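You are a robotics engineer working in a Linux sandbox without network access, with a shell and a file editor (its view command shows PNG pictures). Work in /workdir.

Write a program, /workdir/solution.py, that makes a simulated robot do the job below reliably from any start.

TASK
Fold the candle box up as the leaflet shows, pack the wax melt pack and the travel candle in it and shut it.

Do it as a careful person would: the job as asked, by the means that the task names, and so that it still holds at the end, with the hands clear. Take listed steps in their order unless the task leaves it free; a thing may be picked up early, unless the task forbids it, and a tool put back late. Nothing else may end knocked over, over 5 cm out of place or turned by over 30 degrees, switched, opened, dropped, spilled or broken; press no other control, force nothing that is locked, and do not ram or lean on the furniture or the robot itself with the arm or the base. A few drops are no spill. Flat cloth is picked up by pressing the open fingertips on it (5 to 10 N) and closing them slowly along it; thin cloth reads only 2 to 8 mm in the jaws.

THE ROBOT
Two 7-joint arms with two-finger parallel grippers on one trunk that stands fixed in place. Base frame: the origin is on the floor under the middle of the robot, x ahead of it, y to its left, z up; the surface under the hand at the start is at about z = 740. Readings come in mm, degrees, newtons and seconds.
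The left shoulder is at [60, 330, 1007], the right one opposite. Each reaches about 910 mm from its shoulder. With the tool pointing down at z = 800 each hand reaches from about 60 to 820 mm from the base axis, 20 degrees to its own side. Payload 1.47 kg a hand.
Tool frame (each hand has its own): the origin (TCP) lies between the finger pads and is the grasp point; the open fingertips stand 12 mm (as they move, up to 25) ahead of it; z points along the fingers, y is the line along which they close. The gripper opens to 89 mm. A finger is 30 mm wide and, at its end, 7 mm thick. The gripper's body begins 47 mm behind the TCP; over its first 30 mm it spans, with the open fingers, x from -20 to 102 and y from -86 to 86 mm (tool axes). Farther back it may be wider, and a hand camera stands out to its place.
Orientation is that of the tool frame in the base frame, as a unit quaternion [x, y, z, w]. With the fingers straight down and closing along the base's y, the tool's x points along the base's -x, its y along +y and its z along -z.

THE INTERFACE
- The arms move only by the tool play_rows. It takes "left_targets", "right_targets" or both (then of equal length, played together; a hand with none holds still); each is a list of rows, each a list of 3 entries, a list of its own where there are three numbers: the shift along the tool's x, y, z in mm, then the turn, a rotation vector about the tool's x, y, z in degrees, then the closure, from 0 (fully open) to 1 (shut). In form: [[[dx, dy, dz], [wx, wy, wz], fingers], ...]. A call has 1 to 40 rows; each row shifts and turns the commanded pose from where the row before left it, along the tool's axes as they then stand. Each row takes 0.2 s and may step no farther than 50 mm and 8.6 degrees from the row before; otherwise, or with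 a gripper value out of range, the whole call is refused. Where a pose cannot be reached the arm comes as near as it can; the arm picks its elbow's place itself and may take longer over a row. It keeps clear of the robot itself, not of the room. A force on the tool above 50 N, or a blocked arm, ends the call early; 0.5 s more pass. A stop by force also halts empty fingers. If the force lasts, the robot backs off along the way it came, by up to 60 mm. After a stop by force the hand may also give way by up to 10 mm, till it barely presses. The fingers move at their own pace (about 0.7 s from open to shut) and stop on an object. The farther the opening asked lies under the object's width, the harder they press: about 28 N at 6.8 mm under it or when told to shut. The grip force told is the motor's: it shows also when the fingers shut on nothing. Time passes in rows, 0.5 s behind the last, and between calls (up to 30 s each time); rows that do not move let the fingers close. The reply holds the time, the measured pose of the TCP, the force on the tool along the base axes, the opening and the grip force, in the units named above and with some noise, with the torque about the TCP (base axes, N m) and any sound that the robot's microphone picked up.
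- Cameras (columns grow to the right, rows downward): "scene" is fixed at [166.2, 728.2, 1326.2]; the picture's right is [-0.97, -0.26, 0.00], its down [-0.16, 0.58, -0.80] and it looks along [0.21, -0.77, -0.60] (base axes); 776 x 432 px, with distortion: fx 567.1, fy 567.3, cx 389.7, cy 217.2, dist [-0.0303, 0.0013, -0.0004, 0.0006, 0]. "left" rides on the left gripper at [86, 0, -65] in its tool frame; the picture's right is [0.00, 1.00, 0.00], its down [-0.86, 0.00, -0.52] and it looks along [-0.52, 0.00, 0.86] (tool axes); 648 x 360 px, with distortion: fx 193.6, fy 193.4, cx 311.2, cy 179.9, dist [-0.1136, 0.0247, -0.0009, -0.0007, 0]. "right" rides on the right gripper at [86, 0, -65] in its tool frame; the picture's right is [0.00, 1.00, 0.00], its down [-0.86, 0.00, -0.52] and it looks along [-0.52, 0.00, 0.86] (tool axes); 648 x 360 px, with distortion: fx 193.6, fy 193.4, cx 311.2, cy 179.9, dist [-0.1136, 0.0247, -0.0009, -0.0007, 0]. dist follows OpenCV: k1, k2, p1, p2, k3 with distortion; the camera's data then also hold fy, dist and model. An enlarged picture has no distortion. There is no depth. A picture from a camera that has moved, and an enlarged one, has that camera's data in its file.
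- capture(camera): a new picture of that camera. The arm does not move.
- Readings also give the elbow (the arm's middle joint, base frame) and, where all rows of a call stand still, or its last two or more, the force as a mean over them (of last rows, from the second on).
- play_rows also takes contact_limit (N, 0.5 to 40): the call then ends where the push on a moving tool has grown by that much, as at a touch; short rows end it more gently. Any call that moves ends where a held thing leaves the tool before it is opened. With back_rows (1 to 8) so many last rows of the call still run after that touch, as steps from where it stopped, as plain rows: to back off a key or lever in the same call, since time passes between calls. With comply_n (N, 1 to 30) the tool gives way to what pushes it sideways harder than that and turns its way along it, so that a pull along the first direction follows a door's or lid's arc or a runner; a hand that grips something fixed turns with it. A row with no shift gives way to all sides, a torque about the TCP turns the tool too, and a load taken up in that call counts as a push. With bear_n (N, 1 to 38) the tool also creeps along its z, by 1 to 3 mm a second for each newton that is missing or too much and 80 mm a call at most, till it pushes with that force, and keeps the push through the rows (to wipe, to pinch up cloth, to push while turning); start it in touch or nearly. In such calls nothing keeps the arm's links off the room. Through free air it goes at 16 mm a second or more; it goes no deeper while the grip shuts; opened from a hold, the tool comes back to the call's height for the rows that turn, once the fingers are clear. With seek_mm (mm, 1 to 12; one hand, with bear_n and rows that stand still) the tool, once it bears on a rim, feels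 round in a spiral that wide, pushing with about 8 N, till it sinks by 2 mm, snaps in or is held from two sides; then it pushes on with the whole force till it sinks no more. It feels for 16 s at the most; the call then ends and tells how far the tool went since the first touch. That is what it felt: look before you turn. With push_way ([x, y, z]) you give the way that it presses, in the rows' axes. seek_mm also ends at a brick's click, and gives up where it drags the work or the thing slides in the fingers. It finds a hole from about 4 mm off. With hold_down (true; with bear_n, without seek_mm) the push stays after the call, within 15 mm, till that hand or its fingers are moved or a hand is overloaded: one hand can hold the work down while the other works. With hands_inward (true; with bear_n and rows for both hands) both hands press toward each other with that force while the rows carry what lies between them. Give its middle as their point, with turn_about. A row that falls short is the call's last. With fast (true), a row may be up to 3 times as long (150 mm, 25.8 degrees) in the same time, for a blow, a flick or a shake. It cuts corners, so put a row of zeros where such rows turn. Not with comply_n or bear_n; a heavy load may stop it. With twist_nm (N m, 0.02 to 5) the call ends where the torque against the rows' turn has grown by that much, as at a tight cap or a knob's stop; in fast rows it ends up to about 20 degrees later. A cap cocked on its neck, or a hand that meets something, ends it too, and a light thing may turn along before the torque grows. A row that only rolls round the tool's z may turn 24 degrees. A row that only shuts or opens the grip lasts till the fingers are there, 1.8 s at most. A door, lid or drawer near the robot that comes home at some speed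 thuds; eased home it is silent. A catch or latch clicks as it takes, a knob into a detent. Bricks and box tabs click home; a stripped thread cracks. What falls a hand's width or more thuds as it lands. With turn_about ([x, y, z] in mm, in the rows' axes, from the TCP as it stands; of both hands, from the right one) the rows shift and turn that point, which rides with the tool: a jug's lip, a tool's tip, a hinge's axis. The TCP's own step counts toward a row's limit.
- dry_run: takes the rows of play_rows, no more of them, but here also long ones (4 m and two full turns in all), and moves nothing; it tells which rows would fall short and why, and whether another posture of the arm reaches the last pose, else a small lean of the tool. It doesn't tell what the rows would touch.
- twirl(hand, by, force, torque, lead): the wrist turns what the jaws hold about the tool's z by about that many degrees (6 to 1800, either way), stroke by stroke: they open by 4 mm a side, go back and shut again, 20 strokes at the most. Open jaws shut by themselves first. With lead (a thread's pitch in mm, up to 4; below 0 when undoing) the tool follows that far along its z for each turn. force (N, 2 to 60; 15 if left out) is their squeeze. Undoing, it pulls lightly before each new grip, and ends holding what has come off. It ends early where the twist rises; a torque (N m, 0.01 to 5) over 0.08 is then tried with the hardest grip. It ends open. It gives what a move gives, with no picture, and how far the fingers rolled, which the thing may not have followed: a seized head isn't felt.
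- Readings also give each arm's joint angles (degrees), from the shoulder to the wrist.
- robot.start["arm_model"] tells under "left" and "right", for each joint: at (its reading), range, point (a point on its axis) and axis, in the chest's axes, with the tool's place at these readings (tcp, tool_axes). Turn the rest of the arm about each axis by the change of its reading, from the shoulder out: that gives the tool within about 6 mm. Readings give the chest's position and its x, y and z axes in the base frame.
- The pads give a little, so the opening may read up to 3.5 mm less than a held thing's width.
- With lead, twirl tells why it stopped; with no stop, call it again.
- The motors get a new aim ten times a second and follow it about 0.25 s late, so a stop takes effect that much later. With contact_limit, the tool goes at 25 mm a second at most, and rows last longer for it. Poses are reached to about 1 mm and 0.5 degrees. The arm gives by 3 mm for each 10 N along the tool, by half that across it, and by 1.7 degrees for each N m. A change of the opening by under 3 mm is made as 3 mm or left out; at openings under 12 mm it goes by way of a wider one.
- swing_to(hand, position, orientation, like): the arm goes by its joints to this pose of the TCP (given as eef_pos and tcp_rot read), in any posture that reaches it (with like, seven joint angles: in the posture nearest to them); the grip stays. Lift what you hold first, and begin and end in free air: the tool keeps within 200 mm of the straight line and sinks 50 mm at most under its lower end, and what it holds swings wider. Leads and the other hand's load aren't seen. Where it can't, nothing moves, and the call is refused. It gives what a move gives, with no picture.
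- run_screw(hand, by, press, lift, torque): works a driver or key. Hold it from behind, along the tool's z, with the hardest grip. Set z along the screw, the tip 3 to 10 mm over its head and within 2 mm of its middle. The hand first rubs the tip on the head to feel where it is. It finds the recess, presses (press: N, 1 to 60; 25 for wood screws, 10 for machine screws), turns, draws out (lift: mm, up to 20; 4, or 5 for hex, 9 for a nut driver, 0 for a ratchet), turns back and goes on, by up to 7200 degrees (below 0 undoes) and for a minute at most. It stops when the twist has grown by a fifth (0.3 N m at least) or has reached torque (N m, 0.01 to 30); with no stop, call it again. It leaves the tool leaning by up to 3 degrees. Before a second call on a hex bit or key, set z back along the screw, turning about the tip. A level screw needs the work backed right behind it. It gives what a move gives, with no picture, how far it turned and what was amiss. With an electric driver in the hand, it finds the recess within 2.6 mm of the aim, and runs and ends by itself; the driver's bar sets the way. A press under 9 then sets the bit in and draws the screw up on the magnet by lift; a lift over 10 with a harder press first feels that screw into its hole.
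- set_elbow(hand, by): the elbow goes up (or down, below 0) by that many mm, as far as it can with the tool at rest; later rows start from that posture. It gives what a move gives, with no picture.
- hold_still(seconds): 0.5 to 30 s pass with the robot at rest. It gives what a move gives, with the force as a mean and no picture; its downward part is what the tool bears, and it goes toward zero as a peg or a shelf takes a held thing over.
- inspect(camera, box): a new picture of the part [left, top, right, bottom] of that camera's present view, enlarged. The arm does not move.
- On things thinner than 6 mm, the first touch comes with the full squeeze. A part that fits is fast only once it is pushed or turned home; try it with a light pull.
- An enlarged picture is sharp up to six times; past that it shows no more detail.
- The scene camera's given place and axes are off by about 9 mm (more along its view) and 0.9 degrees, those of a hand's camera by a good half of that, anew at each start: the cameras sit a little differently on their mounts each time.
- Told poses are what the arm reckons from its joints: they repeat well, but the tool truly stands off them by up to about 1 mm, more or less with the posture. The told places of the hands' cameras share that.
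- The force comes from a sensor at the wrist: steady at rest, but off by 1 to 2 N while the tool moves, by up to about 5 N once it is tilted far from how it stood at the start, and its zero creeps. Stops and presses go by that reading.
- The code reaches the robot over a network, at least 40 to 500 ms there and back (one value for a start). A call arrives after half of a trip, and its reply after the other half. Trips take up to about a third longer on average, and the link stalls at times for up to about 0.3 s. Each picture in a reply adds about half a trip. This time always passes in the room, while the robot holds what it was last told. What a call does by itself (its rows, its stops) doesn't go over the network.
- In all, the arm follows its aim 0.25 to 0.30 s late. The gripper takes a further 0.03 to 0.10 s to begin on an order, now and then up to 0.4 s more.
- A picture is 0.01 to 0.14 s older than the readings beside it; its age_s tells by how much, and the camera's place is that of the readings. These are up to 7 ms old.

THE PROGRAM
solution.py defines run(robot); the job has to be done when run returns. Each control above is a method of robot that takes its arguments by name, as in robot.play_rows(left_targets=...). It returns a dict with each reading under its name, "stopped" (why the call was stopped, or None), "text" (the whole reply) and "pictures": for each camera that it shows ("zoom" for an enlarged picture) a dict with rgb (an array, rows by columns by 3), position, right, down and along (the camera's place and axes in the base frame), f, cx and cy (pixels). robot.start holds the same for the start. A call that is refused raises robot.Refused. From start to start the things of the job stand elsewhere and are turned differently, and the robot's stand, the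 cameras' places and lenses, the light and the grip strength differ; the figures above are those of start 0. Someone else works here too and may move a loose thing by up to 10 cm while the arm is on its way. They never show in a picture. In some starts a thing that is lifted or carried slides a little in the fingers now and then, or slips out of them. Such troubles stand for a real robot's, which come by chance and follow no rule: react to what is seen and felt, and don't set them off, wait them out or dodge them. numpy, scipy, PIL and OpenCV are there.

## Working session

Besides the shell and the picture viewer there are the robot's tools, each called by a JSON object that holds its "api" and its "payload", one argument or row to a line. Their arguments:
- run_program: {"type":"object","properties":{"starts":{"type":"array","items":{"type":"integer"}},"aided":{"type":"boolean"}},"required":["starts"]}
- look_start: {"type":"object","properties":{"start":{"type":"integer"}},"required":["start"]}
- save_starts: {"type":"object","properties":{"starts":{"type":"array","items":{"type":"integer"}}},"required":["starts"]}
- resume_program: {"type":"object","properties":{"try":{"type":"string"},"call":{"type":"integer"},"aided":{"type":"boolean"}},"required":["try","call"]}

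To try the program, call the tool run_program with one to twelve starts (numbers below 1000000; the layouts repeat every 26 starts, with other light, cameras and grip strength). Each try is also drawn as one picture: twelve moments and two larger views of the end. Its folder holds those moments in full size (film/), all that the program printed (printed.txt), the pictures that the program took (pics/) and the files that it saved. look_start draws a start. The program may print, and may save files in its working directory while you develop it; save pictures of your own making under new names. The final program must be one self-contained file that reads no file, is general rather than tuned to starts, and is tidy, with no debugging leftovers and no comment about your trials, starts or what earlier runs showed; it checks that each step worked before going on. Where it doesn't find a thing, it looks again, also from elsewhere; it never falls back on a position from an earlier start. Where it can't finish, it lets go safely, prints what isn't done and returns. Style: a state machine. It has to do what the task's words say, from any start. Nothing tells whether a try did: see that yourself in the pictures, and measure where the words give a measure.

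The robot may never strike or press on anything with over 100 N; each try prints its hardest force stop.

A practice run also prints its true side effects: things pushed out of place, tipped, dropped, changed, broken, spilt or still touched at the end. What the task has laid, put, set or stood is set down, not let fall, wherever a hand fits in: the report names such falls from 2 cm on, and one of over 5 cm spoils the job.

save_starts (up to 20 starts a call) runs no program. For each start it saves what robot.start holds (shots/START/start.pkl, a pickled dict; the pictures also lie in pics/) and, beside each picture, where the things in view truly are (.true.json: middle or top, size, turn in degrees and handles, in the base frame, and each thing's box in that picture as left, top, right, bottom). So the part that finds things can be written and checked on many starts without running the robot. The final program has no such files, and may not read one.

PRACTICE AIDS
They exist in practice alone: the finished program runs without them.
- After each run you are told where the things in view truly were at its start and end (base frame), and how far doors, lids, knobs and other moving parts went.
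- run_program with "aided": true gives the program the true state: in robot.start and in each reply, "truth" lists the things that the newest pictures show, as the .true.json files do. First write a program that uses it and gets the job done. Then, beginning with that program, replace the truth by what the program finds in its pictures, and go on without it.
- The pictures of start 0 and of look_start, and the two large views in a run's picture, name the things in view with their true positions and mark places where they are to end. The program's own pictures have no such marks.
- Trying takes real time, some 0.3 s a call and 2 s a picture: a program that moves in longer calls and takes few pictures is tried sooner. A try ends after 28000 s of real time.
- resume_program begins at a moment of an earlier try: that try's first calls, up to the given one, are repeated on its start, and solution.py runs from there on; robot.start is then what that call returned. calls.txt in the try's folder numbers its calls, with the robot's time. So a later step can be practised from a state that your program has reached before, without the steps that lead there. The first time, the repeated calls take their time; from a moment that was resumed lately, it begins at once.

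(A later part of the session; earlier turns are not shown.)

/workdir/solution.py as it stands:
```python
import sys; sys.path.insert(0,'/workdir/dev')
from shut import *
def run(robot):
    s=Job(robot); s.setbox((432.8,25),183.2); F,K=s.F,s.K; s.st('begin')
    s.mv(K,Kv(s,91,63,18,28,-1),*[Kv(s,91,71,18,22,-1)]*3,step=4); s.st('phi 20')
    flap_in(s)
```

```bash
cd /workdir; ls; ls src; wc -l src/*; cat src/build.sh; cat src/p1_base.py
```

```text
dev
pics
runs
shots
solution.py
src
start0
build.sh
dev_tail.py
fake.py
p1_base.py
p2_vision.py
p3_job.py
    6 src/build.sh
  132 src/dev_tail.py
   71 src/fake.py
  318 src/p1_base.py
  354 src/p2_vision.py
  692 src/p3_job.py
 1573 total
#!/bin/sh
# build.sh final | build.sh "truth=True, stop='x'"
cd /workdir/src
cat p1_base.py p2_vision.py p3_job.py > ../solution.py
if [ "$1" != final ]; then cat dev_tail.py >> ../solution.py; echo "CONFIG = dict($1)" >> ../solution.py; fi
python -m py_compile ../solution.py
"""Folds the candle box, packs the wax melt pack and the travel candle in it and shuts it.

The job is a state machine (class Job). Every state looks first, acts, and checks what it did.
Motions are written in the box frame: origin in the middle of the box floor on the table,
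+Y toward the lid, +X toward the side that is nearer to the robot, z up. The "front" hand works
at the front wall, the "rear" hand at the lid. Lengths are in mm, angles in degrees, forces in N.
"""
import copy
import re
from collections import Counter, namedtuple
from itertools import product

import cv2
import numpy as np
from scipy.spatial.transform import Rotation

TABLE = 740.0
X, Y, UP = np.eye(3)


class Failed(Exception):
    """A step did not work."""


# ---------------------------------------------------------------------------- geometry

def vec(*values):
    return np.array(values, float)


def sind(angle):
    return np.sin(np.radians(angle))


def cosd(angle):
    return np.cos(np.radians(angle))


def turn(axis, angle):
    """The rotation about a unit axis."""
    return cv2.Rodrigues(np.radians(angle) * np.asarray(axis, float))[0]


def rotation_between(start, end):
    """The rotation vector that takes one frame to another, in the first one's axes."""
    return Rotation.from_matrix(start.T @ end).as_rotvec(degrees=True)


def frame(z, x):
    z = z / np.linalg.norm(z)
    x = x - z * (x @ z)
    x = x / np.linalg.norm(x)
    return np.column_stack([x, np.cross(z, x), z])


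def cuboid(low, high):
    return np.array(list(product(*zip(low, high))), float)


# ---------------------------------------------------------------------------- arms and grippers

OPEN = 88.8
PAD_HALF_WIDTH = 15.0
PAD_THICKNESS = 6.5
GRIPPER_SOLIDS = [cuboid((-24, -56, z - 28), (36, 56, z)) for z in range(-44, -200, -28)] + [
    cuboid((30, -22, -104), (114, 22, -60)), cuboid((-58, -22, -124), (-24, 22, -76))]

Way = namedtuple("Way", "position axes closure")


def tool(camera, lean=0.0, toward=0.0):
    """Fingers down, the camera at one azimuth, the wrist leant toward another."""
    upright = frame(-UP, vec(cosd(camera), sind(camera), 0))
    return turn((-sind(toward), cosd(toward), 0), lean) @ upright


def tip_depth(width):
    """How far the fingertips stand ahead of the TCP at this opening."""
    return np.sqrt(55.0 ** 2 - (width / 2 - 8.9) ** 2) - 29.8


def closure(width):
    return float(np.clip(1 - width / OPEN, 0, 1))


def divide(start, end, count):
    """So many even steps from one waypoint to the next."""
    spin = np.radians(rotation_between(start.axes, end.axes))
    return [Way(start.position + share * (end.position - start.position),
                start.axes @ cv2.Rodrigues(share * spin)[0], end.closure)
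            for share in np.arange(1, count + 1) / count]


def steps_needed(start, end, step):
    shift = np.linalg.norm(end.position - start.position)
    spin = rotation_between(start.axes, end.axes)
    most = 23.0 if shift < 0.01 and np.linalg.norm(spin[:2]) < 0.01 else 8.0
    return int(np.ceil(max(shift / step, np.linalg.norm(spin) / most, 0.5) - 1e-6))


class Chain:
    """An arm's kinematics, for choosing postures that later rows can follow."""

    def __init__(self, start, name):
        model = start["arm_model"][name]
        chest, axes = np.array(start["chest position"]), np.array(start["chest axes"]).T
        self.outward = 1 if name == "left" else -1
        self.home = np.array(model["at"])
        self.low, self.high = np.array(model["range"]).T
        self.points = np.array(model["point"]) @ axes.T + chest
        self.axes = np.array(model["axis"]) @ axes.T
        self.axes /= np.linalg.norm(self.axes, axis=1, keepdims=True)
        self.tcp = axes @ model["tcp"] + chest
        self.tool = Rotation.from_matrix(axes @ np.array(model["tool_axes"]).T).as_matrix()
        self.elbow_room = np.inf

    def forward(self, joints):
        """The tool's position and axes, and each joint's point and axis."""
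        spin, shift = np.eye(3), np.zeros(3)
        points, axes = np.empty((7, 3)), np.empty((7, 3))
        for i, angle in enumerate(joints - self.home):
            points[i], axes[i] = spin @ self.points[i] + shift, spin @ self.axes[i]
            spin = spin @ turn(self.axes[i], angle)
            shift = points[i] - spin @ self.points[i]
        return spin @ self.tcp + shift, spin @ self.tool, points, axes

    def solve(self, way, joints):
        """The joints at a waypoint, found by the least motion from these; None if out of reach."""
        for _ in range(30):
            position, axes, points, joint_axes = self.forward(joints)
            spin = axes @ np.radians(rotation_between(axes, way.axes))
            error = np.r_[(way.position - position) / 300, spin]
            size = np.linalg.norm(error)
            if size < 1e-3:
                return joints
            jacobian = np.vstack([np.cross(joint_axes, position - points).T / 300, joint_axes.T])
            damped = jacobian @ jacobian.T + 1e-4 * np.eye(6)
            change = jacobian.T @ np.linalg.solve(damped, error * min(1, 0.3 / size))
            joints = joints + np.degrees(change)
        return None

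    def strain(self, joints):
        """Grows near joint limits, with a straight wrist and with an elbow low or far out."""
        _, _, points, axes = self.forward(joints)
        margin = np.minimum(joints - self.low, self.high - joints)
        forearm = self.outward * points[3, 1] + 85 * abs(axes[3, 1]) + 55
        return ((np.maximum(0, 30 - margin) ** 2).sum() / 100 + 1000 * (margin.min() < 3)
                + max(0, 25 - abs(joints[5])) ** 2 / 100
                + max(0, 1270 - points[3, 2]) ** 2 / 3000
                + max(0, forearm - self.elbow_room) ** 2 / 50)

    def path_strain(self, joints, ways):
        """The worst strain on following the waypoints by rows from this posture."""
        worst, here = 0.0, Way(*self.forward(joints)[:2], 0)
        for way in ways:
            count = steps_needed(here, way, 20.0)
            if count < 2:
                continue
            for row in divide(here, way, (count + 2) // 3):
                joints = self.solve(row, joints)
                if joints is None:
                    return np.inf
                worst = max(worst, self.strain(joints))
            here = way
        return worst

    def postures(self, way):
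        offset = way.position - self.points[0]
        bearing = -self.outward * np.degrees(np.arctan2(offset[1], offset[0]))
        found = []
        for swivel, wrist, roll in product((-60, -30, 0, 30, 60), (-60, 0, 60), (-120, 0, 120)):
            joints = self.solve(way, vec(bearing + swivel, 10, -swivel, 110, wrist, 60, roll))
            if joints is None:
                continue
            joints = (joints + 180) % 360 - 180
            if (np.all((joints > self.low) & (joints < self.high))
                    and all(np.abs(joints - other).max() > 8 for other in found)):
                found.append(joints)
        return found


class Hand:
    """One hand: its readings, its last waypoint (aim) and those expected after each approach (plans)."""

    def __init__(self, name, readings):
        self.name, self.readings = name, readings
        self.chain = Chain(readings, name)
        self.aim = Way(self.position, self.axes, closure(self.width))
        self.plans = []

    def read(self, key):
        return np.array(self.readings[f"{self.name}_{key}"], float)

    position = property(lambda self: self.read("eef_pos"))
    axes = property(lambda self: Rotation.from_quat(self.read("tcp_rot")).as_matrix())
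    force = property(lambda self: self.read("contact_force"))
    width = property(lambda self: float(self.read("grip_width")))
    joints = property(lambda self: self.read("joint angles"))

    def aim_where_it_is(self):
        self.aim = Way(self.position, self.axes, self.aim.closure)

    def shifted(self, shift=(0, 0, 0), width=None):
        """The present aim, shifted along the base axes."""
        return Way(self.aim.position + shift, self.aim.axes,
                   self.aim.closure if width is None else closure(width))

    def solids(self):
        """Convex hulls of the gripper's body and the forearm, which may hide things."""
        position, axes = self.position, self.axes
        links = [*self.chain.forward(self.joints)[2][3:6], position - 230 * axes[:, 2]]
        block = cuboid((-48,) * 3, (48,) * 3)
        return ([position + solid @ axes.T for solid in GRIPPER_SOLIDS]
                + [point + block for a, b in zip(links, links[1:]) for point in np.linspace(a, b, 5)])


class Body:
    """Moves both hands through waypoints given in the base frame."""

    def __init__(self, robot):
        self.robot = robot
        self.readings = dict(robot.start)
        self.left, self.right = self.hands = [Hand(n, self.readings) for n in ("left", "right")]

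    def call(self, control, **arguments):
        try:
            reply = getattr(self.robot, control)(**arguments)
        except self.robot.Refused as refusal:
            raise Failed(f"{control} was refused: {refusal}") from None
        self.readings.update(reply)
        return reply

    def require(self, fine, trouble):
        if not fine:
            raise Failed(trouble)

    def wait(self, seconds):
        self.call("hold_still", seconds=seconds)

    def move(self, hand, *ways, **options):
        return self.play({hand: ways}, **options)

    def play(self, paths, step=35.0, **options):
        """Plays equally long lists of waypoints together; returns the last reply."""
        hands, legs = list(paths), list(zip(*paths.values()))
        for _ in range(12):
            rows, last = [], [hand.aim for hand in hands]
            for leg in legs:
                count = max(steps_needed(a, b, step) for a, b in zip(last, leg))
                rows += zip(*(divide(a, b, count) for a, b in zip(last, leg)))
                last = leg
            reply = self.play_rows(hands, rows[:40], options)
            stop, done = reply["stopped"], 40
            if stop and "left the tool" in stop:
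                row = re.search(r"row (\d+)", stop)
                done = int(row.group(1)) - 1 if row else 0
            elif stop and "as was asked" in stop:
                return reply
            elif stop:
                raise Failed(stop)
            legs = rows[done:]
            if not legs:
                return reply
        raise Failed("the move was interrupted again and again")

    def play_rows(self, hands, rows, options):
        targets = {}
        for hand, ways in zip(hands, zip(*rows)):
            targets[hand.name + "_targets"] = [
                [(a.axes.T @ (b.position - a.position)).tolist(),
                 rotation_between(a.axes, b.axes).tolist(), b.closure]
                for a, b in zip((hand.aim, *ways), ways)]
        reply = self.call("play_rows", **targets, **options)
        misses = re.findall(r"short by ([\d.]+) mm and ([\d.]+) degrees", reply["text"])
        for hand, way in zip(hands, rows[-1]):
            hand.aim = way
            if reply["stopped"] or misses:
                hand.aim_where_it_is()
            elif "bear_n" in options:
                hand.aim = way._replace(position=hand.position)
        if any(float(mm) > 4 or float(degrees) > 4 for mm, degrees in misses):
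            raise Failed("a pose was out of reach")
        return reply

    def bear(self, hand, force, direction, seconds=2.0, stay=False):
        """Pushes along a direction of the base frame; with stay, till the hand is next moved."""
        way = hand.aim.axes.T @ direction / np.linalg.norm(direction)
        keep = {"hold_down": True} if stay else {}
        return self.move(hand, *[hand.aim] * round(seconds / 0.2), bear_n=force,
                         push_way=way.tolist(), **keep)

    def rise(self, height, *hands):
        """Lifts hands straight up into free air, where aim and pose agree again."""
        self.play({hand: [hand.shifted(UP * max(0, TABLE + height - hand.aim.position[2]))] * 2
                   for hand in hands})
        for hand in hands:
            if (np.linalg.norm(hand.position - hand.aim.position) > 1.5
                    or np.linalg.norm(rotation_between(hand.axes, hand.aim.axes)) > 1):
                hand.aim_where_it_is()

    def approach(self, hovers):
        """Takes hands to waypoints in free air, in postures fit for what is to follow."""
        for hand, hover in hovers.items():
            ways = [hover, *(hand.plans.pop(0) if hand.plans else ())]
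            chain, joints = hand.chain, hand.joints
            staying = chain.path_strain(joints, ways)
            choices = [] if staying < 6 else [
                (chain.path_strain(posture, ways) + np.abs(posture - joints).sum() / 300, list(posture))
                for posture in chain.postures(hover)]
            strain, posture = min(choices, default=(np.inf, None))
            if strain + 2 < staying:
                self.call("swing_to", hand=hand.name, position=hover.position.tolist(), like=posture,
                          orientation=Rotation.from_matrix(hover.axes).as_quat().tolist())
                hand.aim = hover._replace(closure=hand.aim.closure)
                if np.linalg.norm(hand.position - hand.aim.position) > 5:
                    hand.aim_where_it_is()
                    raise Failed("the arm did not reach its posture")
        self.play({hand: [hover] for hand, hover in hovers.items()}, step=45.0)
```

```bash
cd /workdir; cat src/p2_vision.py
```

```text
# ---------------------------------------------------------------------------- the things' shapes

HALF = 1.3                      # half the card's thickness; hinges lie this high
FLOOR_X, FLOOR_Y = 69.0, 64.0   # hinge lines round the floor
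EAR_Y = 60.7
SIDE, WALL, WALL_TOP = 39.5, 39.0, 7.0
LID_X, LID = 64.4, 118.0
FRONT_MIDDLE = -60.5            # middle of the doubled front wall

Panel = namedtuple("Panel", "name parent hinge outward outline")


def symmetric(*half):
    return [*half, *((-x, y) for x, y in reversed(half))]


def box_panels():
    """The flat blank's convex panels, parents first; each folds upward about its hinge."""
    panels = [
        Panel("floor", None, None, None, symmetric((69, -64), (69, 64))),
        Panel("front", "floor", (0, -64), -Y, symmetric((70.5, -103), (70.5, -64))),
        Panel("top", "front", (0, -103), -Y, symmetric((66, -110), (66, -103))),
        Panel("inner", "top", (0, -110), -Y, symmetric((63, -148), (66, -110))),
        Panel("back", "floor", (0, 64), Y, symmetric((70.5, 64), (70.5, 103))),
        Panel("lid", "back", (0, 103), Y, symmetric((64.4, 103), (64.4, 221))),
        Panel("flap", "lid", (0, 221), Y, symmetric((58.5, 221), (58.5, 236), (47.5, 251)))]
    wing = [(0, 6), (5, 8), (12, 12), (19, 20), (26, 30), (31, 40), (31, 98), (0, 109)]
    for side, s in (("near", 1), ("far", -1)):
        def flipped(*points):
            return [(s * x, y) for x, y in points]
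        panels += [
            Panel(side, "floor", (s * 69, 0), s * X,
                  flipped((69, -60.7), (108.5, -60.7), (108.5, 60.7), (69, 60.7))),
            Panel(side + " front ear", side, (0, -60.7), -Y,
                  flipped((71.5, -60.7), (71.5, -111), (96.5, -111), (106.5, -92), (106.5, -60.7))),
            Panel(side + " back ear", side, (0, 60.7), Y,
                  flipped((71.5, 60.7), (71.5, 107), (106.5, 107), (106.5, 60.7))),
            Panel(side + " wing", "lid", (s * 64.4, 0), s * X,
                  flipped(*((64.4 + depth, 103 + along) for depth, along in wing))),
            Panel(side + " tab", "inner", None, None,
                  flipped((19.5, -148), (19.5, -151.3), (56, -151.3), (56, -148)))]
    return panels


def prism(outline, height):
    return np.array([(x, y, z) for z in (0, height) for x, y in outline], float)


PANELS = box_panels()
SLABS = [prism(panel.outline, 2 * HALF) for panel in PANELS]
HINGES = [panel.name for panel in PANELS if panel.hinge is not None]


def box_axes(box):
    """The box frame's axes; they are left-handed when the lid lies to the robot's left."""
    return turn(UP, box["yaw"]) * (box["mirror"], 1, 1)


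def box_solids(box):
    """The panels' corners in the base frame.

    box holds x, y, yaw, mirror, each hinge's angle, and how far the floor has risen about the
    near side's hinge.
    """
    axes, lifted, pivot = box_axes(box), turn(Y, box["rise"]), vec(FLOOR_X, 0, HALF)
    origin = vec(box["x"], box["y"], TABLE) + axes @ (pivot - lifted @ pivot)
    placed, solids = {None: (axes @ lifted, origin)}, []
    for panel, slab in zip(PANELS, SLABS):
        spin, shift = placed[panel.parent]
        if panel.hinge is not None:
            angle = box[panel.name] + box["rise"] * (panel.name == "near")
            hinge = vec(*panel.hinge, HALF)
            fold = turn((panel.outward[1], -panel.outward[0], 0), angle)
            spin, shift = spin @ fold, shift + spin @ (hinge - fold @ hinge)
        placed[panel.name] = spin, shift
        solids.append(slab @ spin.T + shift)
    return solids


def circle(radius):
    return [(radius * cosd(angle), radius * sind(angle)) for angle in range(0, 360, 20)]


# label: the part of the top that is not of the item's colour; slot: its place in the box;
# camera: where the gripper's camera points as it is set down there.
Item = namedtuple("Item", "name colour shape label width slot camera")
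WAX = Item("wax melt pack", "green", prism(symmetric((25, -46), (25, 46)), 24), None, 50, (-24, 5), -90)
CANDLE = Item("travel candle", "red", prism(circle(27), 28), prism(circle(25.5), 28)[18:], 54, (33, 5), 180)


# ---------------------------------------------------------------------------- seeing

CANVAS = (820, 440)
CELL = 4.0
PLAN = np.stack(np.meshgrid(np.arange(100, 820, CELL), np.arange(-560, 640, CELL), [TABLE],
                            indexing="ij"), -1)[:, :, 0]


class Camera:
    """A hand camera: its lens, the table's colour in it and how it truly sits on its mount."""

    def __init__(self, picture):
        self.focal, self.centre = picture["f"], (vec(*CANVAS) - 1) / 2
        lens = np.array([[picture["f"], 0, picture["cx"]],
                         [0, picture.get("fy", picture["f"]), picture["cy"]], [0, 0, 1]])
        ideal = np.array([[self.focal, 0, self.centre[0]], [0, self.focal, self.centre[1]], [0, 0, 1]])
        self.maps = cv2.initUndistortRectifyMap(lens, np.array(picture.get("dist", np.zeros(5))), None,
                                                ideal, CANVAS, cv2.CV_32FC1)
        self.error = np.zeros(6)
        self.white = None


class View:
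    """A picture without distortion, its colours told apart relative to the table's."""

    def __init__(self, camera, picture, solids):
        self.camera = camera
        self.position = np.array(picture["position"], float)
        self.axes = np.array([picture[key] for key in ("right", "down", "along")], float)
        raw = np.asarray(picture["rgb"], np.float32)
        rgb = cv2.remap(cv2.GaussianBlur(raw, (0, 0), 0.7), *camera.maps, cv2.INTER_LINEAR)
        inside = cv2.remap(np.ones(raw.shape[:2], np.float32), *camera.maps, cv2.INTER_LINEAR) > 0.99
        in_front = [solid for solid in solids if self.local(solid)[:, 2].min() > 10]
        self.seen = inside & (self.draw(in_front) == 0)
        if camera.white is None:
            table = self.sample(rgb * self.seen[..., None], PLAN[55:115, 75:225]).reshape(-1, 3)
            pale = table.min(axis=1)
            camera.white = np.median(table[pale >= np.percentile(pale[pale > 0], 60)], axis=0) + 2
        self.rgb = (rgb + 2) / camera.white
        red, self.light, blue = np.log(self.rgb).transpose(2, 0, 1)
        ruddy, warm = red - self.light, self.light - blue
        tint = ruddy + warm
        self.card = self.seen & (tint > 0.17) & (warm < 0.5) & (ruddy < 0.32) & (self.light > -1.9)
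        self.bare = self.seen & (tint <= 0.17) & (self.light > -0.8)
        self.colours = {"green": (cv2.GaussianBlur(ruddy, (0, 0), 1.0) < -0.038) & (self.light > -0.9),
                        "red": (ruddy > 0.26) & (ruddy > 0.8 * warm) & (self.light > -1.8)}
        self.cloth = (warm > 0.5) | (ruddy < -0.13)

    def local(self, points):
        local = (points - self.position) @ self.axes.T
        error = self.camera.error
        return local @ cv2.Rodrigues(np.radians(error[3:]))[0].T + error[:3]

    def project(self, points):
        local = self.local(points)
        return local[..., :2] / np.maximum(local[..., 2:], 10) * self.camera.focal + self.camera.centre

    def sample(self, image, points):
        return self.lookup(image, self.project(points))

    @staticmethod
    def lookup(image, pixels):
        return cv2.remap(image.astype(np.float32, copy=False), pixels.astype(np.float32), None,
                         cv2.INTER_LINEAR)

    def draw(self, solids):
        """The mask that convex solids cover."""
        mask = np.zeros(CANVAS[::-1], np.uint8)
        for solid in solids:
            corners = np.round(np.clip(self.project(solid), -4000, 4000) * 8).astype(np.int32)
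            cv2.fillConvexPoly(mask, cv2.convexHull(corners), 1, shift=3)
        return mask

    def outline(self, solids):
        """Points on the solids' common silhouette: two corners, the share between, the normal."""
        rows, first = [], 0
        for solid in solids:
            pixels = self.project(solid)
            if self.local(solid)[:, 2].min() > 15:
                hull = cv2.convexHull(pixels.astype(np.float32), returnPoints=False).ravel()
                for a, b in zip(hull, np.roll(hull, -1)):
                    edge = pixels[b] - pixels[a]
                    length = np.linalg.norm(edge)
                    count = int(min(length / 3, np.linalg.norm(solid[b] - solid[a]) / 3))
                    rows += [(first + a, first + b, (i + 0.5) / count, edge[1] / length, -edge[0] / length)
                             for i in range(count)]
            first += len(solid)
        rows = np.array(rows).reshape(-1, 5)
        if len(rows):
            beyond = self.trace(np.vstack(solids), rows) + 2 * rows[:, 3:]
            rows = rows[self.lookup(self.draw(solids), beyond[None])[0] < 0.2]
        return rows

    def trace(self, corners, rows):
        pixels = self.project(corners)
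        a, b = pixels[rows[:, 0].astype(int)], pixels[rows[:, 1].astype(int)]
        return a + rows[:, 2:3] * (b - a)

    def edges(self, pixels, normals, span):
        """How far along each normal the card ends (nan if it doesn't), and where that can be told."""
        reach = np.arange(-span, span + 0.1, 0.5)
        lines = pixels[:, None] + reach[:, None] * normals[:, None]
        card, bare = self.lookup(self.card, lines), self.lookup(self.bare, lines)
        tint = self.lookup(self.rgb[..., 0] - self.rgb[..., 2], lines)
        drop = cv2.blur(card[:, :-1] * bare[:, 1:] + 0 * tint[:, 1:], (3, 1))
        middle = reach[np.argmax(drop * (1 - 0.01 * np.abs(reach[1:])), axis=1)] + 0.25
        close = pixels[:, None] + (middle[:, None] + np.arange(-3, 3.1, 0.5))[..., None] * normals[:, None]
        tint = self.lookup(self.rgb[..., 0] - self.rgb[..., 2], close)
        inner, outer = tint[:, :2].mean(axis=1), tint[:, -2:].mean(axis=1)
        share = np.clip((tint - outer[:, None]) / np.maximum(inner - outer, 1e-3)[:, None], 0, 1)
        offset = middle - 3.25 + 0.5 * share.sum(axis=1)
        clean = ((drop.max(axis=1) > 0.1) & (inner - outer > 0.04)
                 & (self.lookup(self.bare, close[:, -3:]).min(axis=1) > 0.5))
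        telling = (card + bare)[:, np.abs(reach) <= 3].min(axis=1) > 0.5
        return np.where(clean, offset, np.nan), telling


def climb(score, guess, steps, rounds):
    """Pattern search over the entries named in steps, halving them after each round."""
    best, top = dict(guess), score(guess)
    for scale in 0.5 ** np.arange(rounds):
        for _ in range(6):
            before = top
            for key, sign in product(steps, (1, -1)):
                trial = {**best, key: best[key] + sign * scale * steps[key]}
                value = score(trial)
                if value > top:
                    best, top = trial, value
            if top == before:
                break
    return best, top


def find_blank(views):
    """The flat blank's rough x, y and yaw anywhere on the table, and how well it matches."""
    evidence = sum(view.sample(view.card.astype(int) - view.bare, PLAN) for view in views) / len(views)
    evidence = np.pad(evidence, 70).astype(np.float32)
    best = (-np.inf, 0, 0, 0)
    for yaw in range(0, 360, 4):
        shape = np.zeros((141, 141), np.uint8)
        for slab in SLABS:
            corners = (slab @ turn(UP, yaw).T)[:, 1::-1] / CELL + 70
            cv2.fillConvexPoly(shape, cv2.convexHull(np.round(corners * 8).astype(np.int32)), 1, shift=3)
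        template = 2.0 * shape - cv2.dilate(shape, np.ones((9, 9), np.uint8))
        match = cv2.matchTemplate(evidence, template.astype(np.float32), cv2.TM_CCORR)
        cell = np.unravel_index(match.argmax(), match.shape)
        best = max(best, (match[cell] / np.abs(template).sum(), *PLAN[cell][:2], yaw))
    return best


def match_box(views, box, steps):
    """Coarse fit: lays the box over as much card and as little bare table as it can."""
    evidence = [view.card.astype(np.float32) - view.bare for view in views]

    def score(trial):
        solids = box_solids(trial)
        return sum(cv2.mean(image * view.draw(solids))[0] for view, image in zip(views, evidence))
    return climb(score, box, steps, 4)[0]


Fit = namedtuple("Fit", "box agreement doubt")


def fit_box(views, box, spread, cameras=(), spans=(9, 6, 4, 3, 3)):
    """Fine fit of the box's silhouette to the card's edges.

    spread gives the entries that may change, each with its prior deviation. The mounts of the
    cameras named are fitted along with them. The result tells the share of each view's
    silhouette that lies on an edge, and each entry's remaining deviation.
    """
    keys, prior, box = list(spread), box, dict(box)
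    deviation = np.r_[[spread[key] for key in keys], np.tile([5, 5, 5, 0.6, 0.6, 0.6], len(cameras))]
    for span in spans:
        solids = box_solids(box)
        corners = np.vstack(solids)
        nudged = [np.vstack(box_solids({**box, key: box[key] + 0.1})) for key in keys]
        normal_matrix = np.diag(deviation ** -2.0)
        pull = np.concatenate([[prior[key] - box[key] for key in keys],
                               *(-camera.error for camera in cameras)]) / deviation ** 2
        agreement = []
        for view in views:
            rows = view.outline(solids)
            if len(rows) < 10:
                continue
            pixels, normals = view.trace(corners, rows), rows[:, 3:]
            moved = [view.trace(other, rows) for other in nudged]
            for camera, i in product(cameras, range(6)):
                camera.error[i] += 0.1
                moved.append(view.trace(corners, rows))
                camera.error[i] -= 0.1
            slopes = ((np.array(moved) - pixels) * normals).sum(axis=2).T / 0.1
            offsets, telling = view.edges(pixels, normals, span)
            found = np.isfinite(offsets)
            offsets = np.where(found, offsets, 0)
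            weights = found / (1 + (offsets / (span / 3.5)) ** 2) ** 2 / 1.5 ** 2
            normal_matrix += slopes.T @ (slopes * weights[:, None])
            pull += slopes.T @ (weights * offsets)
            agreement.append(((found & telling & (np.abs(offsets) < 1.5)).sum(), telling.sum()))
        covariance = np.linalg.inv(normal_matrix)
        change = covariance @ pull
        for key, value in zip(keys, change):
            box[key] += value
        for camera, value in zip(cameras, change[len(keys):].reshape(-1, 6)):
            camera.error += value
    return Fit(box, np.array(agreement).reshape(-1, 2), dict(zip(keys, np.sqrt(np.diag(covariance)))))


def placed(shape, place):
    return shape @ turn(UP, place["yaw"]).T + (place["x"], place["y"], place["z"])


def find_item(item, views, region, base=TABLE):
    """The item's x, y and yaw within a region of the plan, or None if it isn't to be seen there."""
    masks = [view.colours[item.colour] & view.seen for view in views]
    known = [mask | (view.seen & (view.light > -1.1)) for view, mask in zip(views, masks)]
    halfway = PLAN + UP * (base - TABLE + item.shape[:, 2].mean())
    plan = sum(view.sample(mask, halfway) for view, mask in zip(views, masks))
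    density = cv2.GaussianBlur(plan, (0, 0), 5) * region

    def overlap(place):
        both = either = 0
        solid = placed(item.shape, place)
        for view, coloured, telling in zip(views, masks, known):
            inner = view.draw([solid]) > 0
            outer = view.draw([1.8 * solid - 0.8 * solid.mean(axis=0)]) > 0
            if item.label is not None:
                inner &= view.draw([placed(item.label, place)]) == 0
            both += np.count_nonzero(inner & coloured)
            either += np.count_nonzero((inner & telling) | (outer & coloured))
        return both / (either + 30)

    steps = {"x": 12, "y": 12, "yaw": 12} if item.label is None else {"x": 12, "y": 12}
    best, top = None, 0.45
    for _ in range(4):
        cell = np.unravel_index(density.argmax(), density.shape)
        if density[cell] < 0.03:
            break
        cv2.circle(density, (int(cell[1]), int(cell[0])), 15, 0, cv2.FILLED)
        seeds = [dict(zip("xy", PLAN[cell]), z=base, yaw=yaw) for yaw in range(0, 180, 20)]
        place, value = climb(overlap, max(seeds, key=overlap), steps, 5)
        if value > top:
            best, top = place, value
    return best


def work_area(views, box):
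    """The x of the table's front edge, and the y of the cloths on both sides of the blank."""
    middle = np.abs(PLAN[0, :, 1] - box["y"]) < 250
    steps = 0
    for view in views:
        light = view.sample(view.light, PLAN)
        seen = cv2.erode(view.sample(view.seen & ~view.card, PLAN), np.ones((5, 5))) > 0.99
        steps = steps + (np.clip(light[2:] - light[:-2], -0.3, 0.3) * (seen[2:] & seen[:-2]))[:, middle]
    ahead = PLAN[1:-1, 0, 0]
    edge = ahead[np.argmax(steps.sum(axis=1) * (ahead < box["x"]))]
    band = PLAN[(PLAN[:, 0, 0] > edge + 20) & (PLAN[:, 0, 0] < edge + 220)]
    votes = sum(view.sample(view.cloth & view.seen, band) for view in views)
    voters = sum(view.sample(view.seen & (view.light > -1.3), band) for view in views)
    taken = band[0, (votes > 0.6 * voters + 0.1).sum(axis=0) >= 4, 1]
    right = max(taken[taken < box["y"] - 100], default=box["y"] - 320)
    left = min(taken[taken > box["y"] + 100], default=box["y"] + 320)
    return edge, right, left
```

```bash
cd /workdir; sed -n 1,360p src/p3_job.py
```

```text
# ---------------------------------------------------------------------------- the workbench

class Bench(Body):
    """The hands at the box: keeps track of it and turns box-frame places into waypoints."""

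    def __init__(self, robot):
        super().__init__(robot)
        self.cameras = {}
        self.box = dict.fromkeys([*HINGES, "rise"], 0.0)
        self.front, self.rear = self.hands
        self.items = {}
        self.edge = self.middle = self.region = None

    def to_base(self, point):
        return vec(self.box["x"], self.box["y"], TABLE) + box_axes(self.box) @ point

    def to_box(self, point):
        return box_axes(self.box).T @ (point - self.to_base((0, 0, 0)))

    def along(self, *direction):
        return box_axes(self.box) @ direction

    def way(self, point, axes, width, offset=None):
        """The waypoint that has a point of the tool (else its tip's middle) at a point of the box."""
        offset = (0, 0, tip_depth(width)) if offset is None else offset
        return Way(self.to_base(point - axes @ offset),
                   box_axes(self.box) @ axes * (1, self.box["mirror"], 1), closure(width))

    def pad_way(self, point, axes, width, side, x=0.0):
        """Likewise for the tip of the pad that lies toward one side."""
        return self.way(point, axes, width, (x, np.sign(axes[:, 1] @ side) * width / 2, tip_depth(width)))

    def pivoted(self, way, point, axis, angle):
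        """A waypoint turned about a line of the box frame."""
        axes, centre = box_axes(self.box), self.to_base(point)
        spin = axes @ turn(axis, angle) @ axes.T
        return Way(centre + spin @ (way.position - centre), spin @ way.axes, way.closure)

    def tip(self, hand, x=0.0):
        return self.to_box(hand.position + hand.axes @ (x, 0, tip_depth(hand.width)))

    def push(self, hand):
        """The force that the hand exerts, in the box frame."""
        return -box_axes(self.box).T @ hand.force

    def view(self, hand, picture):
        if hand not in self.cameras:
            self.cameras[hand] = Camera(picture)
        return View(self.cameras[hand], picture, self.left.solids() + self.right.solids())

    def look(self, *hands):
        return [self.view(hand, self.call("capture", camera=hand.name)["pictures"][hand.name])
                for hand in hands or self.hands]

    def step_back(self):
        """Lifts the hands that are in free air, for another view."""
        free = [hand for hand in self.hands if hand.position[2] > TABLE + 85 and hand.width > -1]
        if free:
            self.play({hand: [hand.shifted(50 * UP)] for hand in free})

    def locate(self, **loose):
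        """Measures the box's place and the hinges named, which may be off by the degrees given."""
        spread = {"x": 12, "y": 12, "yaw": 6, **{key: 2.5 for key in HINGES if self.box[key] > 3}, **loose}
        steps = {"x": 32, "y": 32, "yaw": 12, **{key: off for key, off in loose.items() if off > 5}}
        for _ in range(3):
            views = self.look()
            fits = [fit_box(views, guess, spread) for guess in (self.box, match_box(views, self.box, steps))]
            fit = max(fits, key=lambda fit: fit.agreement[:, 0].sum())
            matched, telling = fit.agreement.sum(axis=0)
            if matched > 0.6 * telling and max(fit.doubt[key] for key in ("x", "y", "yaw")) < 1:
                self.box.update({key: fit.box[key] for key in ("x", "y", "yaw", *loose)})
                return views
            self.step_back()
        raise Failed("the box was not to be made out")

    def clear_stretch(self):
        """A y at which a finger has room beside the far edge."""
        things = [self.to_box(corner)[:2] for item, place in self.items.values()
                  for corner in placed(item.shape, place)]

        def room(y):
            return min([40] + [np.linalg.norm(thing - (-122, y)) for thing in things]) - abs(y - 5) / 20
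        return max(range(-40, 46, 5), key=room)

    def work_place(self, half_width):
        """Where to work on the box: between the cloths, and as far out as the items leave room."""
        mirror = self.box["mirror"]
        nearest = min((placed(item.shape, place)[:, 0].min() for item, place in self.items.values()),
                      default=self.edge)
        return {"x": max(self.edge + 130, min(440, nearest - half_width - 10)),
                "y": self.middle + 45 * mirror, "yaw": 90.0 + 90 * mirror}

    def hold(self, hand, point, axes, force, height=2 * HALF):
        """Keeps a point pressed down with the shut fingers."""
        self.move(hand, *(self.way((*point, height + z), axes, 0) for z in (55, 20, 9, 4)))
        self.bear(hand, force, -UP, stay=True)
        self.require(self.push(hand)[2] < -force / 2, "the holding hand found nothing to press on")

    def pinch(self, hand, way, thickness=2 * HALF):
        """Shuts the fingers and makes sure of what is between them."""
        self.move(hand, way._replace(closure=1.0))
        self.check_pinch(hand, thickness)

    def check_pinch(self, hand, thickness=2 * HALF):
        self.require(thickness - 1.5 < hand.width < thickness + 2,
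                     f"the {hand.name} hand's fingers are {hand.width:.1f} mm apart, not {thickness:.1f}")

    def feel(self, hand, way_at, depth, direction, force, stiffness):
        """Goes deeper or back along a line till the hand pushes with about this force."""
        idle = self.push(hand) @ direction
        for _ in range(6):
            self.move(hand, *[way_at(depth)] * 2, step=4)
            missing = force - (self.push(hand) @ direction - idle)
            if abs(missing) < 1.2:
                return depth
            depth += np.clip(missing / stiffness, -4, 4)
        raise Failed("the finger did not find its touch")

    def let_go(self):
        """Opens the fingers and takes both hands away, upward."""
        for hand in self.hands:
            hand.aim_where_it_is()
            try:
                if hand.position[2] < TABLE + 200:
                    width = min(hand.width + 20, OPEN) if hand.width > 1 else 0
                    self.move(hand, *[hand.shifted(width=width)] * 3)
                    self.move(hand, hand.shifted(-45 * hand.axes[:, 2]), step=12)
                self.rise(220, hand)
            except Failed as trouble:
                print(f"the {hand.name} hand could not draw back: {trouble}")


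def lid_frame(back, lid=0.0):
    """The lid's hinge, the direction along the lid and its inner face's normal."""
    angle = back + lid
    return (vec(0, FLOOR_Y + WALL * cosd(back), HALF + WALL * sind(back)),
            vec(0, cosd(angle), sind(angle)), vec(0, -sind(angle), cosd(angle)))


def lid_point(back, lid, x, along, inward):
    hinge, direction, normal = lid_frame(back, lid)
    return hinge + x * X + along * direction + inward * normal


# ---------------------------------------------------------------------------- the job

class Job(Bench):
    """The states: each is a method that returns the name of the next one."""

    TRIES = 3

    def run(self, state="survey"):
        failures = Counter()
        while state != "done":
            try:
                if state != "survey":
                    Rehearsal(self).plan(state)
                state = getattr(self, state)()
            except Failed as trouble:
                print(f"{state}: {trouble}")
                failures[state] += 1
                self.let_go()
                if failures[state] == self.TRIES:
                    print(f"Not done: {state.replace('_', ' ')} and the steps after it.")
                    return
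        print("The box is folded, packed and shut.")

    # -- finding things

    def survey(self):
        """Finds the blank and the items, and from the blank's views how the cameras sit."""
        pictures = self.readings.get("pictures") or {}
        at_start = all(hand.name in pictures for hand in self.hands)
        sights = [[self.view(hand, pictures[hand.name]) for hand in self.hands] if at_start else self.look()]
        for swivel in (180, 270, 180, 90, 180, 270):
            match, x, y, _ = find_blank(sights[-1])
            self.spread_hands(*((x, y) if match > 0.4 else (440, 60)), swivel)
            sights = sights[-2:] + [self.look()]
            if len(sights) == 3 and swivel == 270 and self.calibrate(sum(sights, [])):
                break
        else:
            raise Failed("the blank was not found")
        views = sum(sights, [])
        mirror = self.box["mirror"] = 1 if cosd(self.box["yaw"]) < 0 else -1
        self.front, self.rear = self.hands[::mirror]
        self.edge, right, left = work_area(views, self.box)
        self.middle = (left + right) / 2
        self.right.chain.elbow_room = 530 - self.middle
        x, y = PLAN[..., 0], PLAN[..., 1]
        self.region = (x > self.edge) & (x < self.edge + 400) & (y > right - 80) & (y < left + 100)
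        for item in (WAX, CANDLE):
            place = find_item(item, views, self.region)
            if place:
                self.items[item.name] = item, place
        return "crease_near_side"

    def spread_hands(self, x, y, swivel):
        """Poses both hands over a spot, their cameras turned so far from the robot by way of inboard."""
        ahead, apart, height = {90: (0, 190, 260), 180: (45, 165, 220), 270: (0, 120, 160)}[swivel]
        paths = {}
        for hand in self.hands:
            side = hand.chain.outward
            now = (side * (np.degrees(np.arctan2(*hand.aim.axes[1::-1, 0])) - 180) + 45) % 360 - 45
            place = vec(max(x, 420) + ahead, min(y, 90) + side * apart, TABLE + height)
            paths[hand] = [Way(place, tool(180 + side * angle), 0.0) for angle in np.linspace(now, swivel, 5)[1:]]
        self.play(paths, step=45.0)

    def calibrate(self, views):
        """Fits the blank and both cameras' mounts to views of it; tells whether they all agree."""
        cameras = list(self.cameras.values())
        for camera in cameras:
            camera.error[:] = 0
        match, x, y, yaw = find_blank(views)
        guess = {**self.box, "x": x, "y": y, "yaw": yaw, "mirror": 1}
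        fit = fit_box(views, guess, {"x": 20, "y": 20, "yaw": 6}, cameras, (14, 12, 9, 6, 4, 3, 3))
        self.box = fit.box
        return match > 0.3 and len(fit.agreement) > 4 and all(a > 0.6 * b for a, b in fit.agreement)

    # -- leaflet, step 2: the sides

    def crease_near_side(self):
        """Holds the near side flat and lifts the rest, so that the side then stands off the table."""
        y, upright = self.clear_stretch(), tool(-90)
        self.approach({self.front: self.way((88, y, 110), upright, 0),
                       self.rear: self.way((-85, y, 110), tool(90, 4, 180), 70)})
        self.locate(near=8)
        self.hold(self.front, (88, y), upright, 25)
        self.box.update(rise=max(self.box["near"], 0), near=0.0)
        for _ in range(3):
            self.locate()
            self.lift_far_edge(y)
            self.box["rise"] = 12.0
            self.locate(rise=8)
            if self.box["rise"] > 7:
                self.rise(100, self.front)
                self.box.update(near=self.box["rise"], rise=0.0)
                return "fold_near_side"
        self.box.update(near=self.box["rise"], rise=0.0)
        raise Failed("the blank's far edge slid off the finger")

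    def lift_far_edge(self, y):
        """Presses a pad against the far edge and takes it along, upward, by friction."""
        hand, axes, length = self.rear, tool(90, 4, 180), 2 * FLOOR_X + SIDE

        def at(radius, height, angle=0.0):
            point = (FLOOR_X - radius * cosd(angle), y, height + radius * sind(angle))
            return self.pad_way(point, axes, 70, -X)
        low = max(self.box["rise"] - 1.0, 0) if self.box["rise"] > 2 else 0
        self.move(hand, *(at(length + 8, z, low) for z in (45, 15, 6, 6)))
        height = 0 if low else -self.feel(hand, lambda depth: at(length + 8, -depth), -1, -UP, 2.5, 3.3)
        radius = length - self.feel(hand, lambda depth: at(length - depth, height, low), 4, X, 7.5, 1.3)
        self.move(hand, *(at(radius, height, angle) for angle in np.linspace(low, 36, 12)))
        self.wait(1.5)
        self.move(hand, *(at(radius, height, angle) for angle in (32, 28, 24, 20)),
                  at(length + 18, height, 20), self.way((-90, y, 135), axes, 70))

    def fold_near_side(self):
        self.fold_side("near", 1, self.front, self.rear, -5)
        return "crease_far_side"

    def crease_far_side(self):
        """Slides the blank by its near wall into free room, then lifts it off the held far side."""
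        front, rear = self.front, self.rear
        holding = tool(90, 30, 180)

        def wall(height, width):
            lean = 90 - self.box["near"] - 2
            point = vec(FLOOR_X, -10, HALF) + height * vec(sind(lean), 0, cosd(lean))
            return self.way(point, tool(-90, lean, 0), width)
        self.approach({front: wall(100, 30), rear: self.way((-120, 60, 130), tool(90, 15, 180), 0)})
        self.locate()
        self.move(front, wall(70, 30), wall(45, 30), wall(30, 30), wall(17, 30))
        self.pinch(front, front.aim)
        self.box.update(self.work_place(112))
        self.move(front, *divide(front.aim, wall(17, 0), 16))
        self.approach({rear: self.way((-88, 25, 100), holding, 0)})
        self.locate()
        self.hold(rear, (-86, 25), holding, 22)
        grip = front.aim

        def lifted(*angles):
            return [self.pivoted(grip, (-FLOOR_X, 0, HALF), -Y, angle) for angle in angles]
        self.move(front, *lifted(*range(3, 43, 3)))
        self.wait(2)
        self.check_pinch(front)
        self.move(front, *lifted(*range(38, 13, -4)))
        self.rise(100, rear)
        self.move(front, *lifted(10, 6, 3, 0), *[grip._replace(closure=closure(30))] * 2, wall(100, 30))
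        self.box["far"] = 15.0
        return "fold_far_side"

    def fold_far_side(self):
        self.fold_side("far", -1, self.rear, self.front, self.clear_stretch())
        return "fold_front_ears"

    def fold_side(self, name, side, hand, holder, y):
        """Runs a slanted pad under the side's edge and folds it well past upright, as it springs back."""
        outward, slant, width, bite = side * X, 30, 22, 11
        axes, holding = tool(-90 * side, slant, 90 - 90 * side), tool(90 * side, 15, 90 + 90 * side)
        ramp = -axes[:, 2]
        lowest = 1 + PAD_THICKNESS * sind(slant)

        def beside(height):
            return self.pad_way((side * (FLOOR_X + SIDE + 7), y, height), axes, width, outward)

        def under(angle):
            across = cosd(angle) * outward + sind(angle) * UP
            edge = (vec(side * FLOOR_X, y, HALF) + SIDE * across
                    + HALF * (sind(angle) * outward - cosd(angle) * UP))
            if angle < 90 - slant:
                return self.pad_way(edge - ramp * min(bite, (edge[2] - lowest) / cosd(slant)), axes, width, outward)
            return self.pad_way(edge - bite * across, axes, width, outward)
        spot = (-side * 32, y + side * 10)
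        self.approach({hand: beside(100), holder: self.way((*spot, 100), holding, 0)})
        self.locate(**{name: 8})
        self.hold(holder, spot, holding, 30)
        self.locate()
        self.move(hand, beside(55), beside(20), beside(10), beside(lowest))
        self.move(hand, *map(under, np.linspace(12, 133, 28)), step=5)
        self.wait(9)
        self.move(hand, *map(under, np.linspace(133, 62, 10)))
        self.move(hand, hand.shifted(self.along(*25 * ramp)))
        self.rise(110, hand, holder)
        self.box[name] = 77.0
        self.locate(**{name: 12})
        self.require(self.box[name] > 65, f"the {name} side stands at only {self.box[name]:.0f} degrees")

    # -- leaflet, step 3: the ears

    def fold_front_ears(self):
        self.fold_ears("front", -1, self.front, self.rear)
        return "fold_back_ears"

    def fold_back_ears(self):
        self.fold_ears("back", 1, self.rear, self.front)
        return "fold_front_wall"

    def fold_ears(self, name, end, hand, holder):
        """Pinches each ear from above and turns it about its hinge."""
        holding, spot = tool(-90 * end, 10, -90 * end), (0, -end * 128)

        def ear(side, angle, width, height=20, out=0):
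            across = cosd(angle) * end * Y - sind(angle) * side * X
            point = vec(side * (FLOOR_X + out), end * EAR_Y, height) + 32 * across
            return self.way(point, frame(-UP, side * across), width)
        self.approach({holder: self.way((*spot, 110), holding, 0), hand: ear(1, 0, 30, 110)})
        self.locate()
        self.hold(holder, spot, holding, 18)
        self.locate()
        for wall, side in (("near", 1), ("far", -1)):
            if self.box[f"{wall} {name} ear"] > 45:
                continue
            self.move(hand, *(ear(side, 0, 30, height, 6) for height in (90, 55, 40, 28, 20)))
            self.pinch(hand, ear(side, 0, 0))
            self.move(hand, *(ear(side, angle, 0) for angle in np.linspace(0, 142, 20)[1:]))
            self.wait(5)
            self.check_pinch(hand)
            self.box[f"{wall} {name} ear"] = 83.0
```

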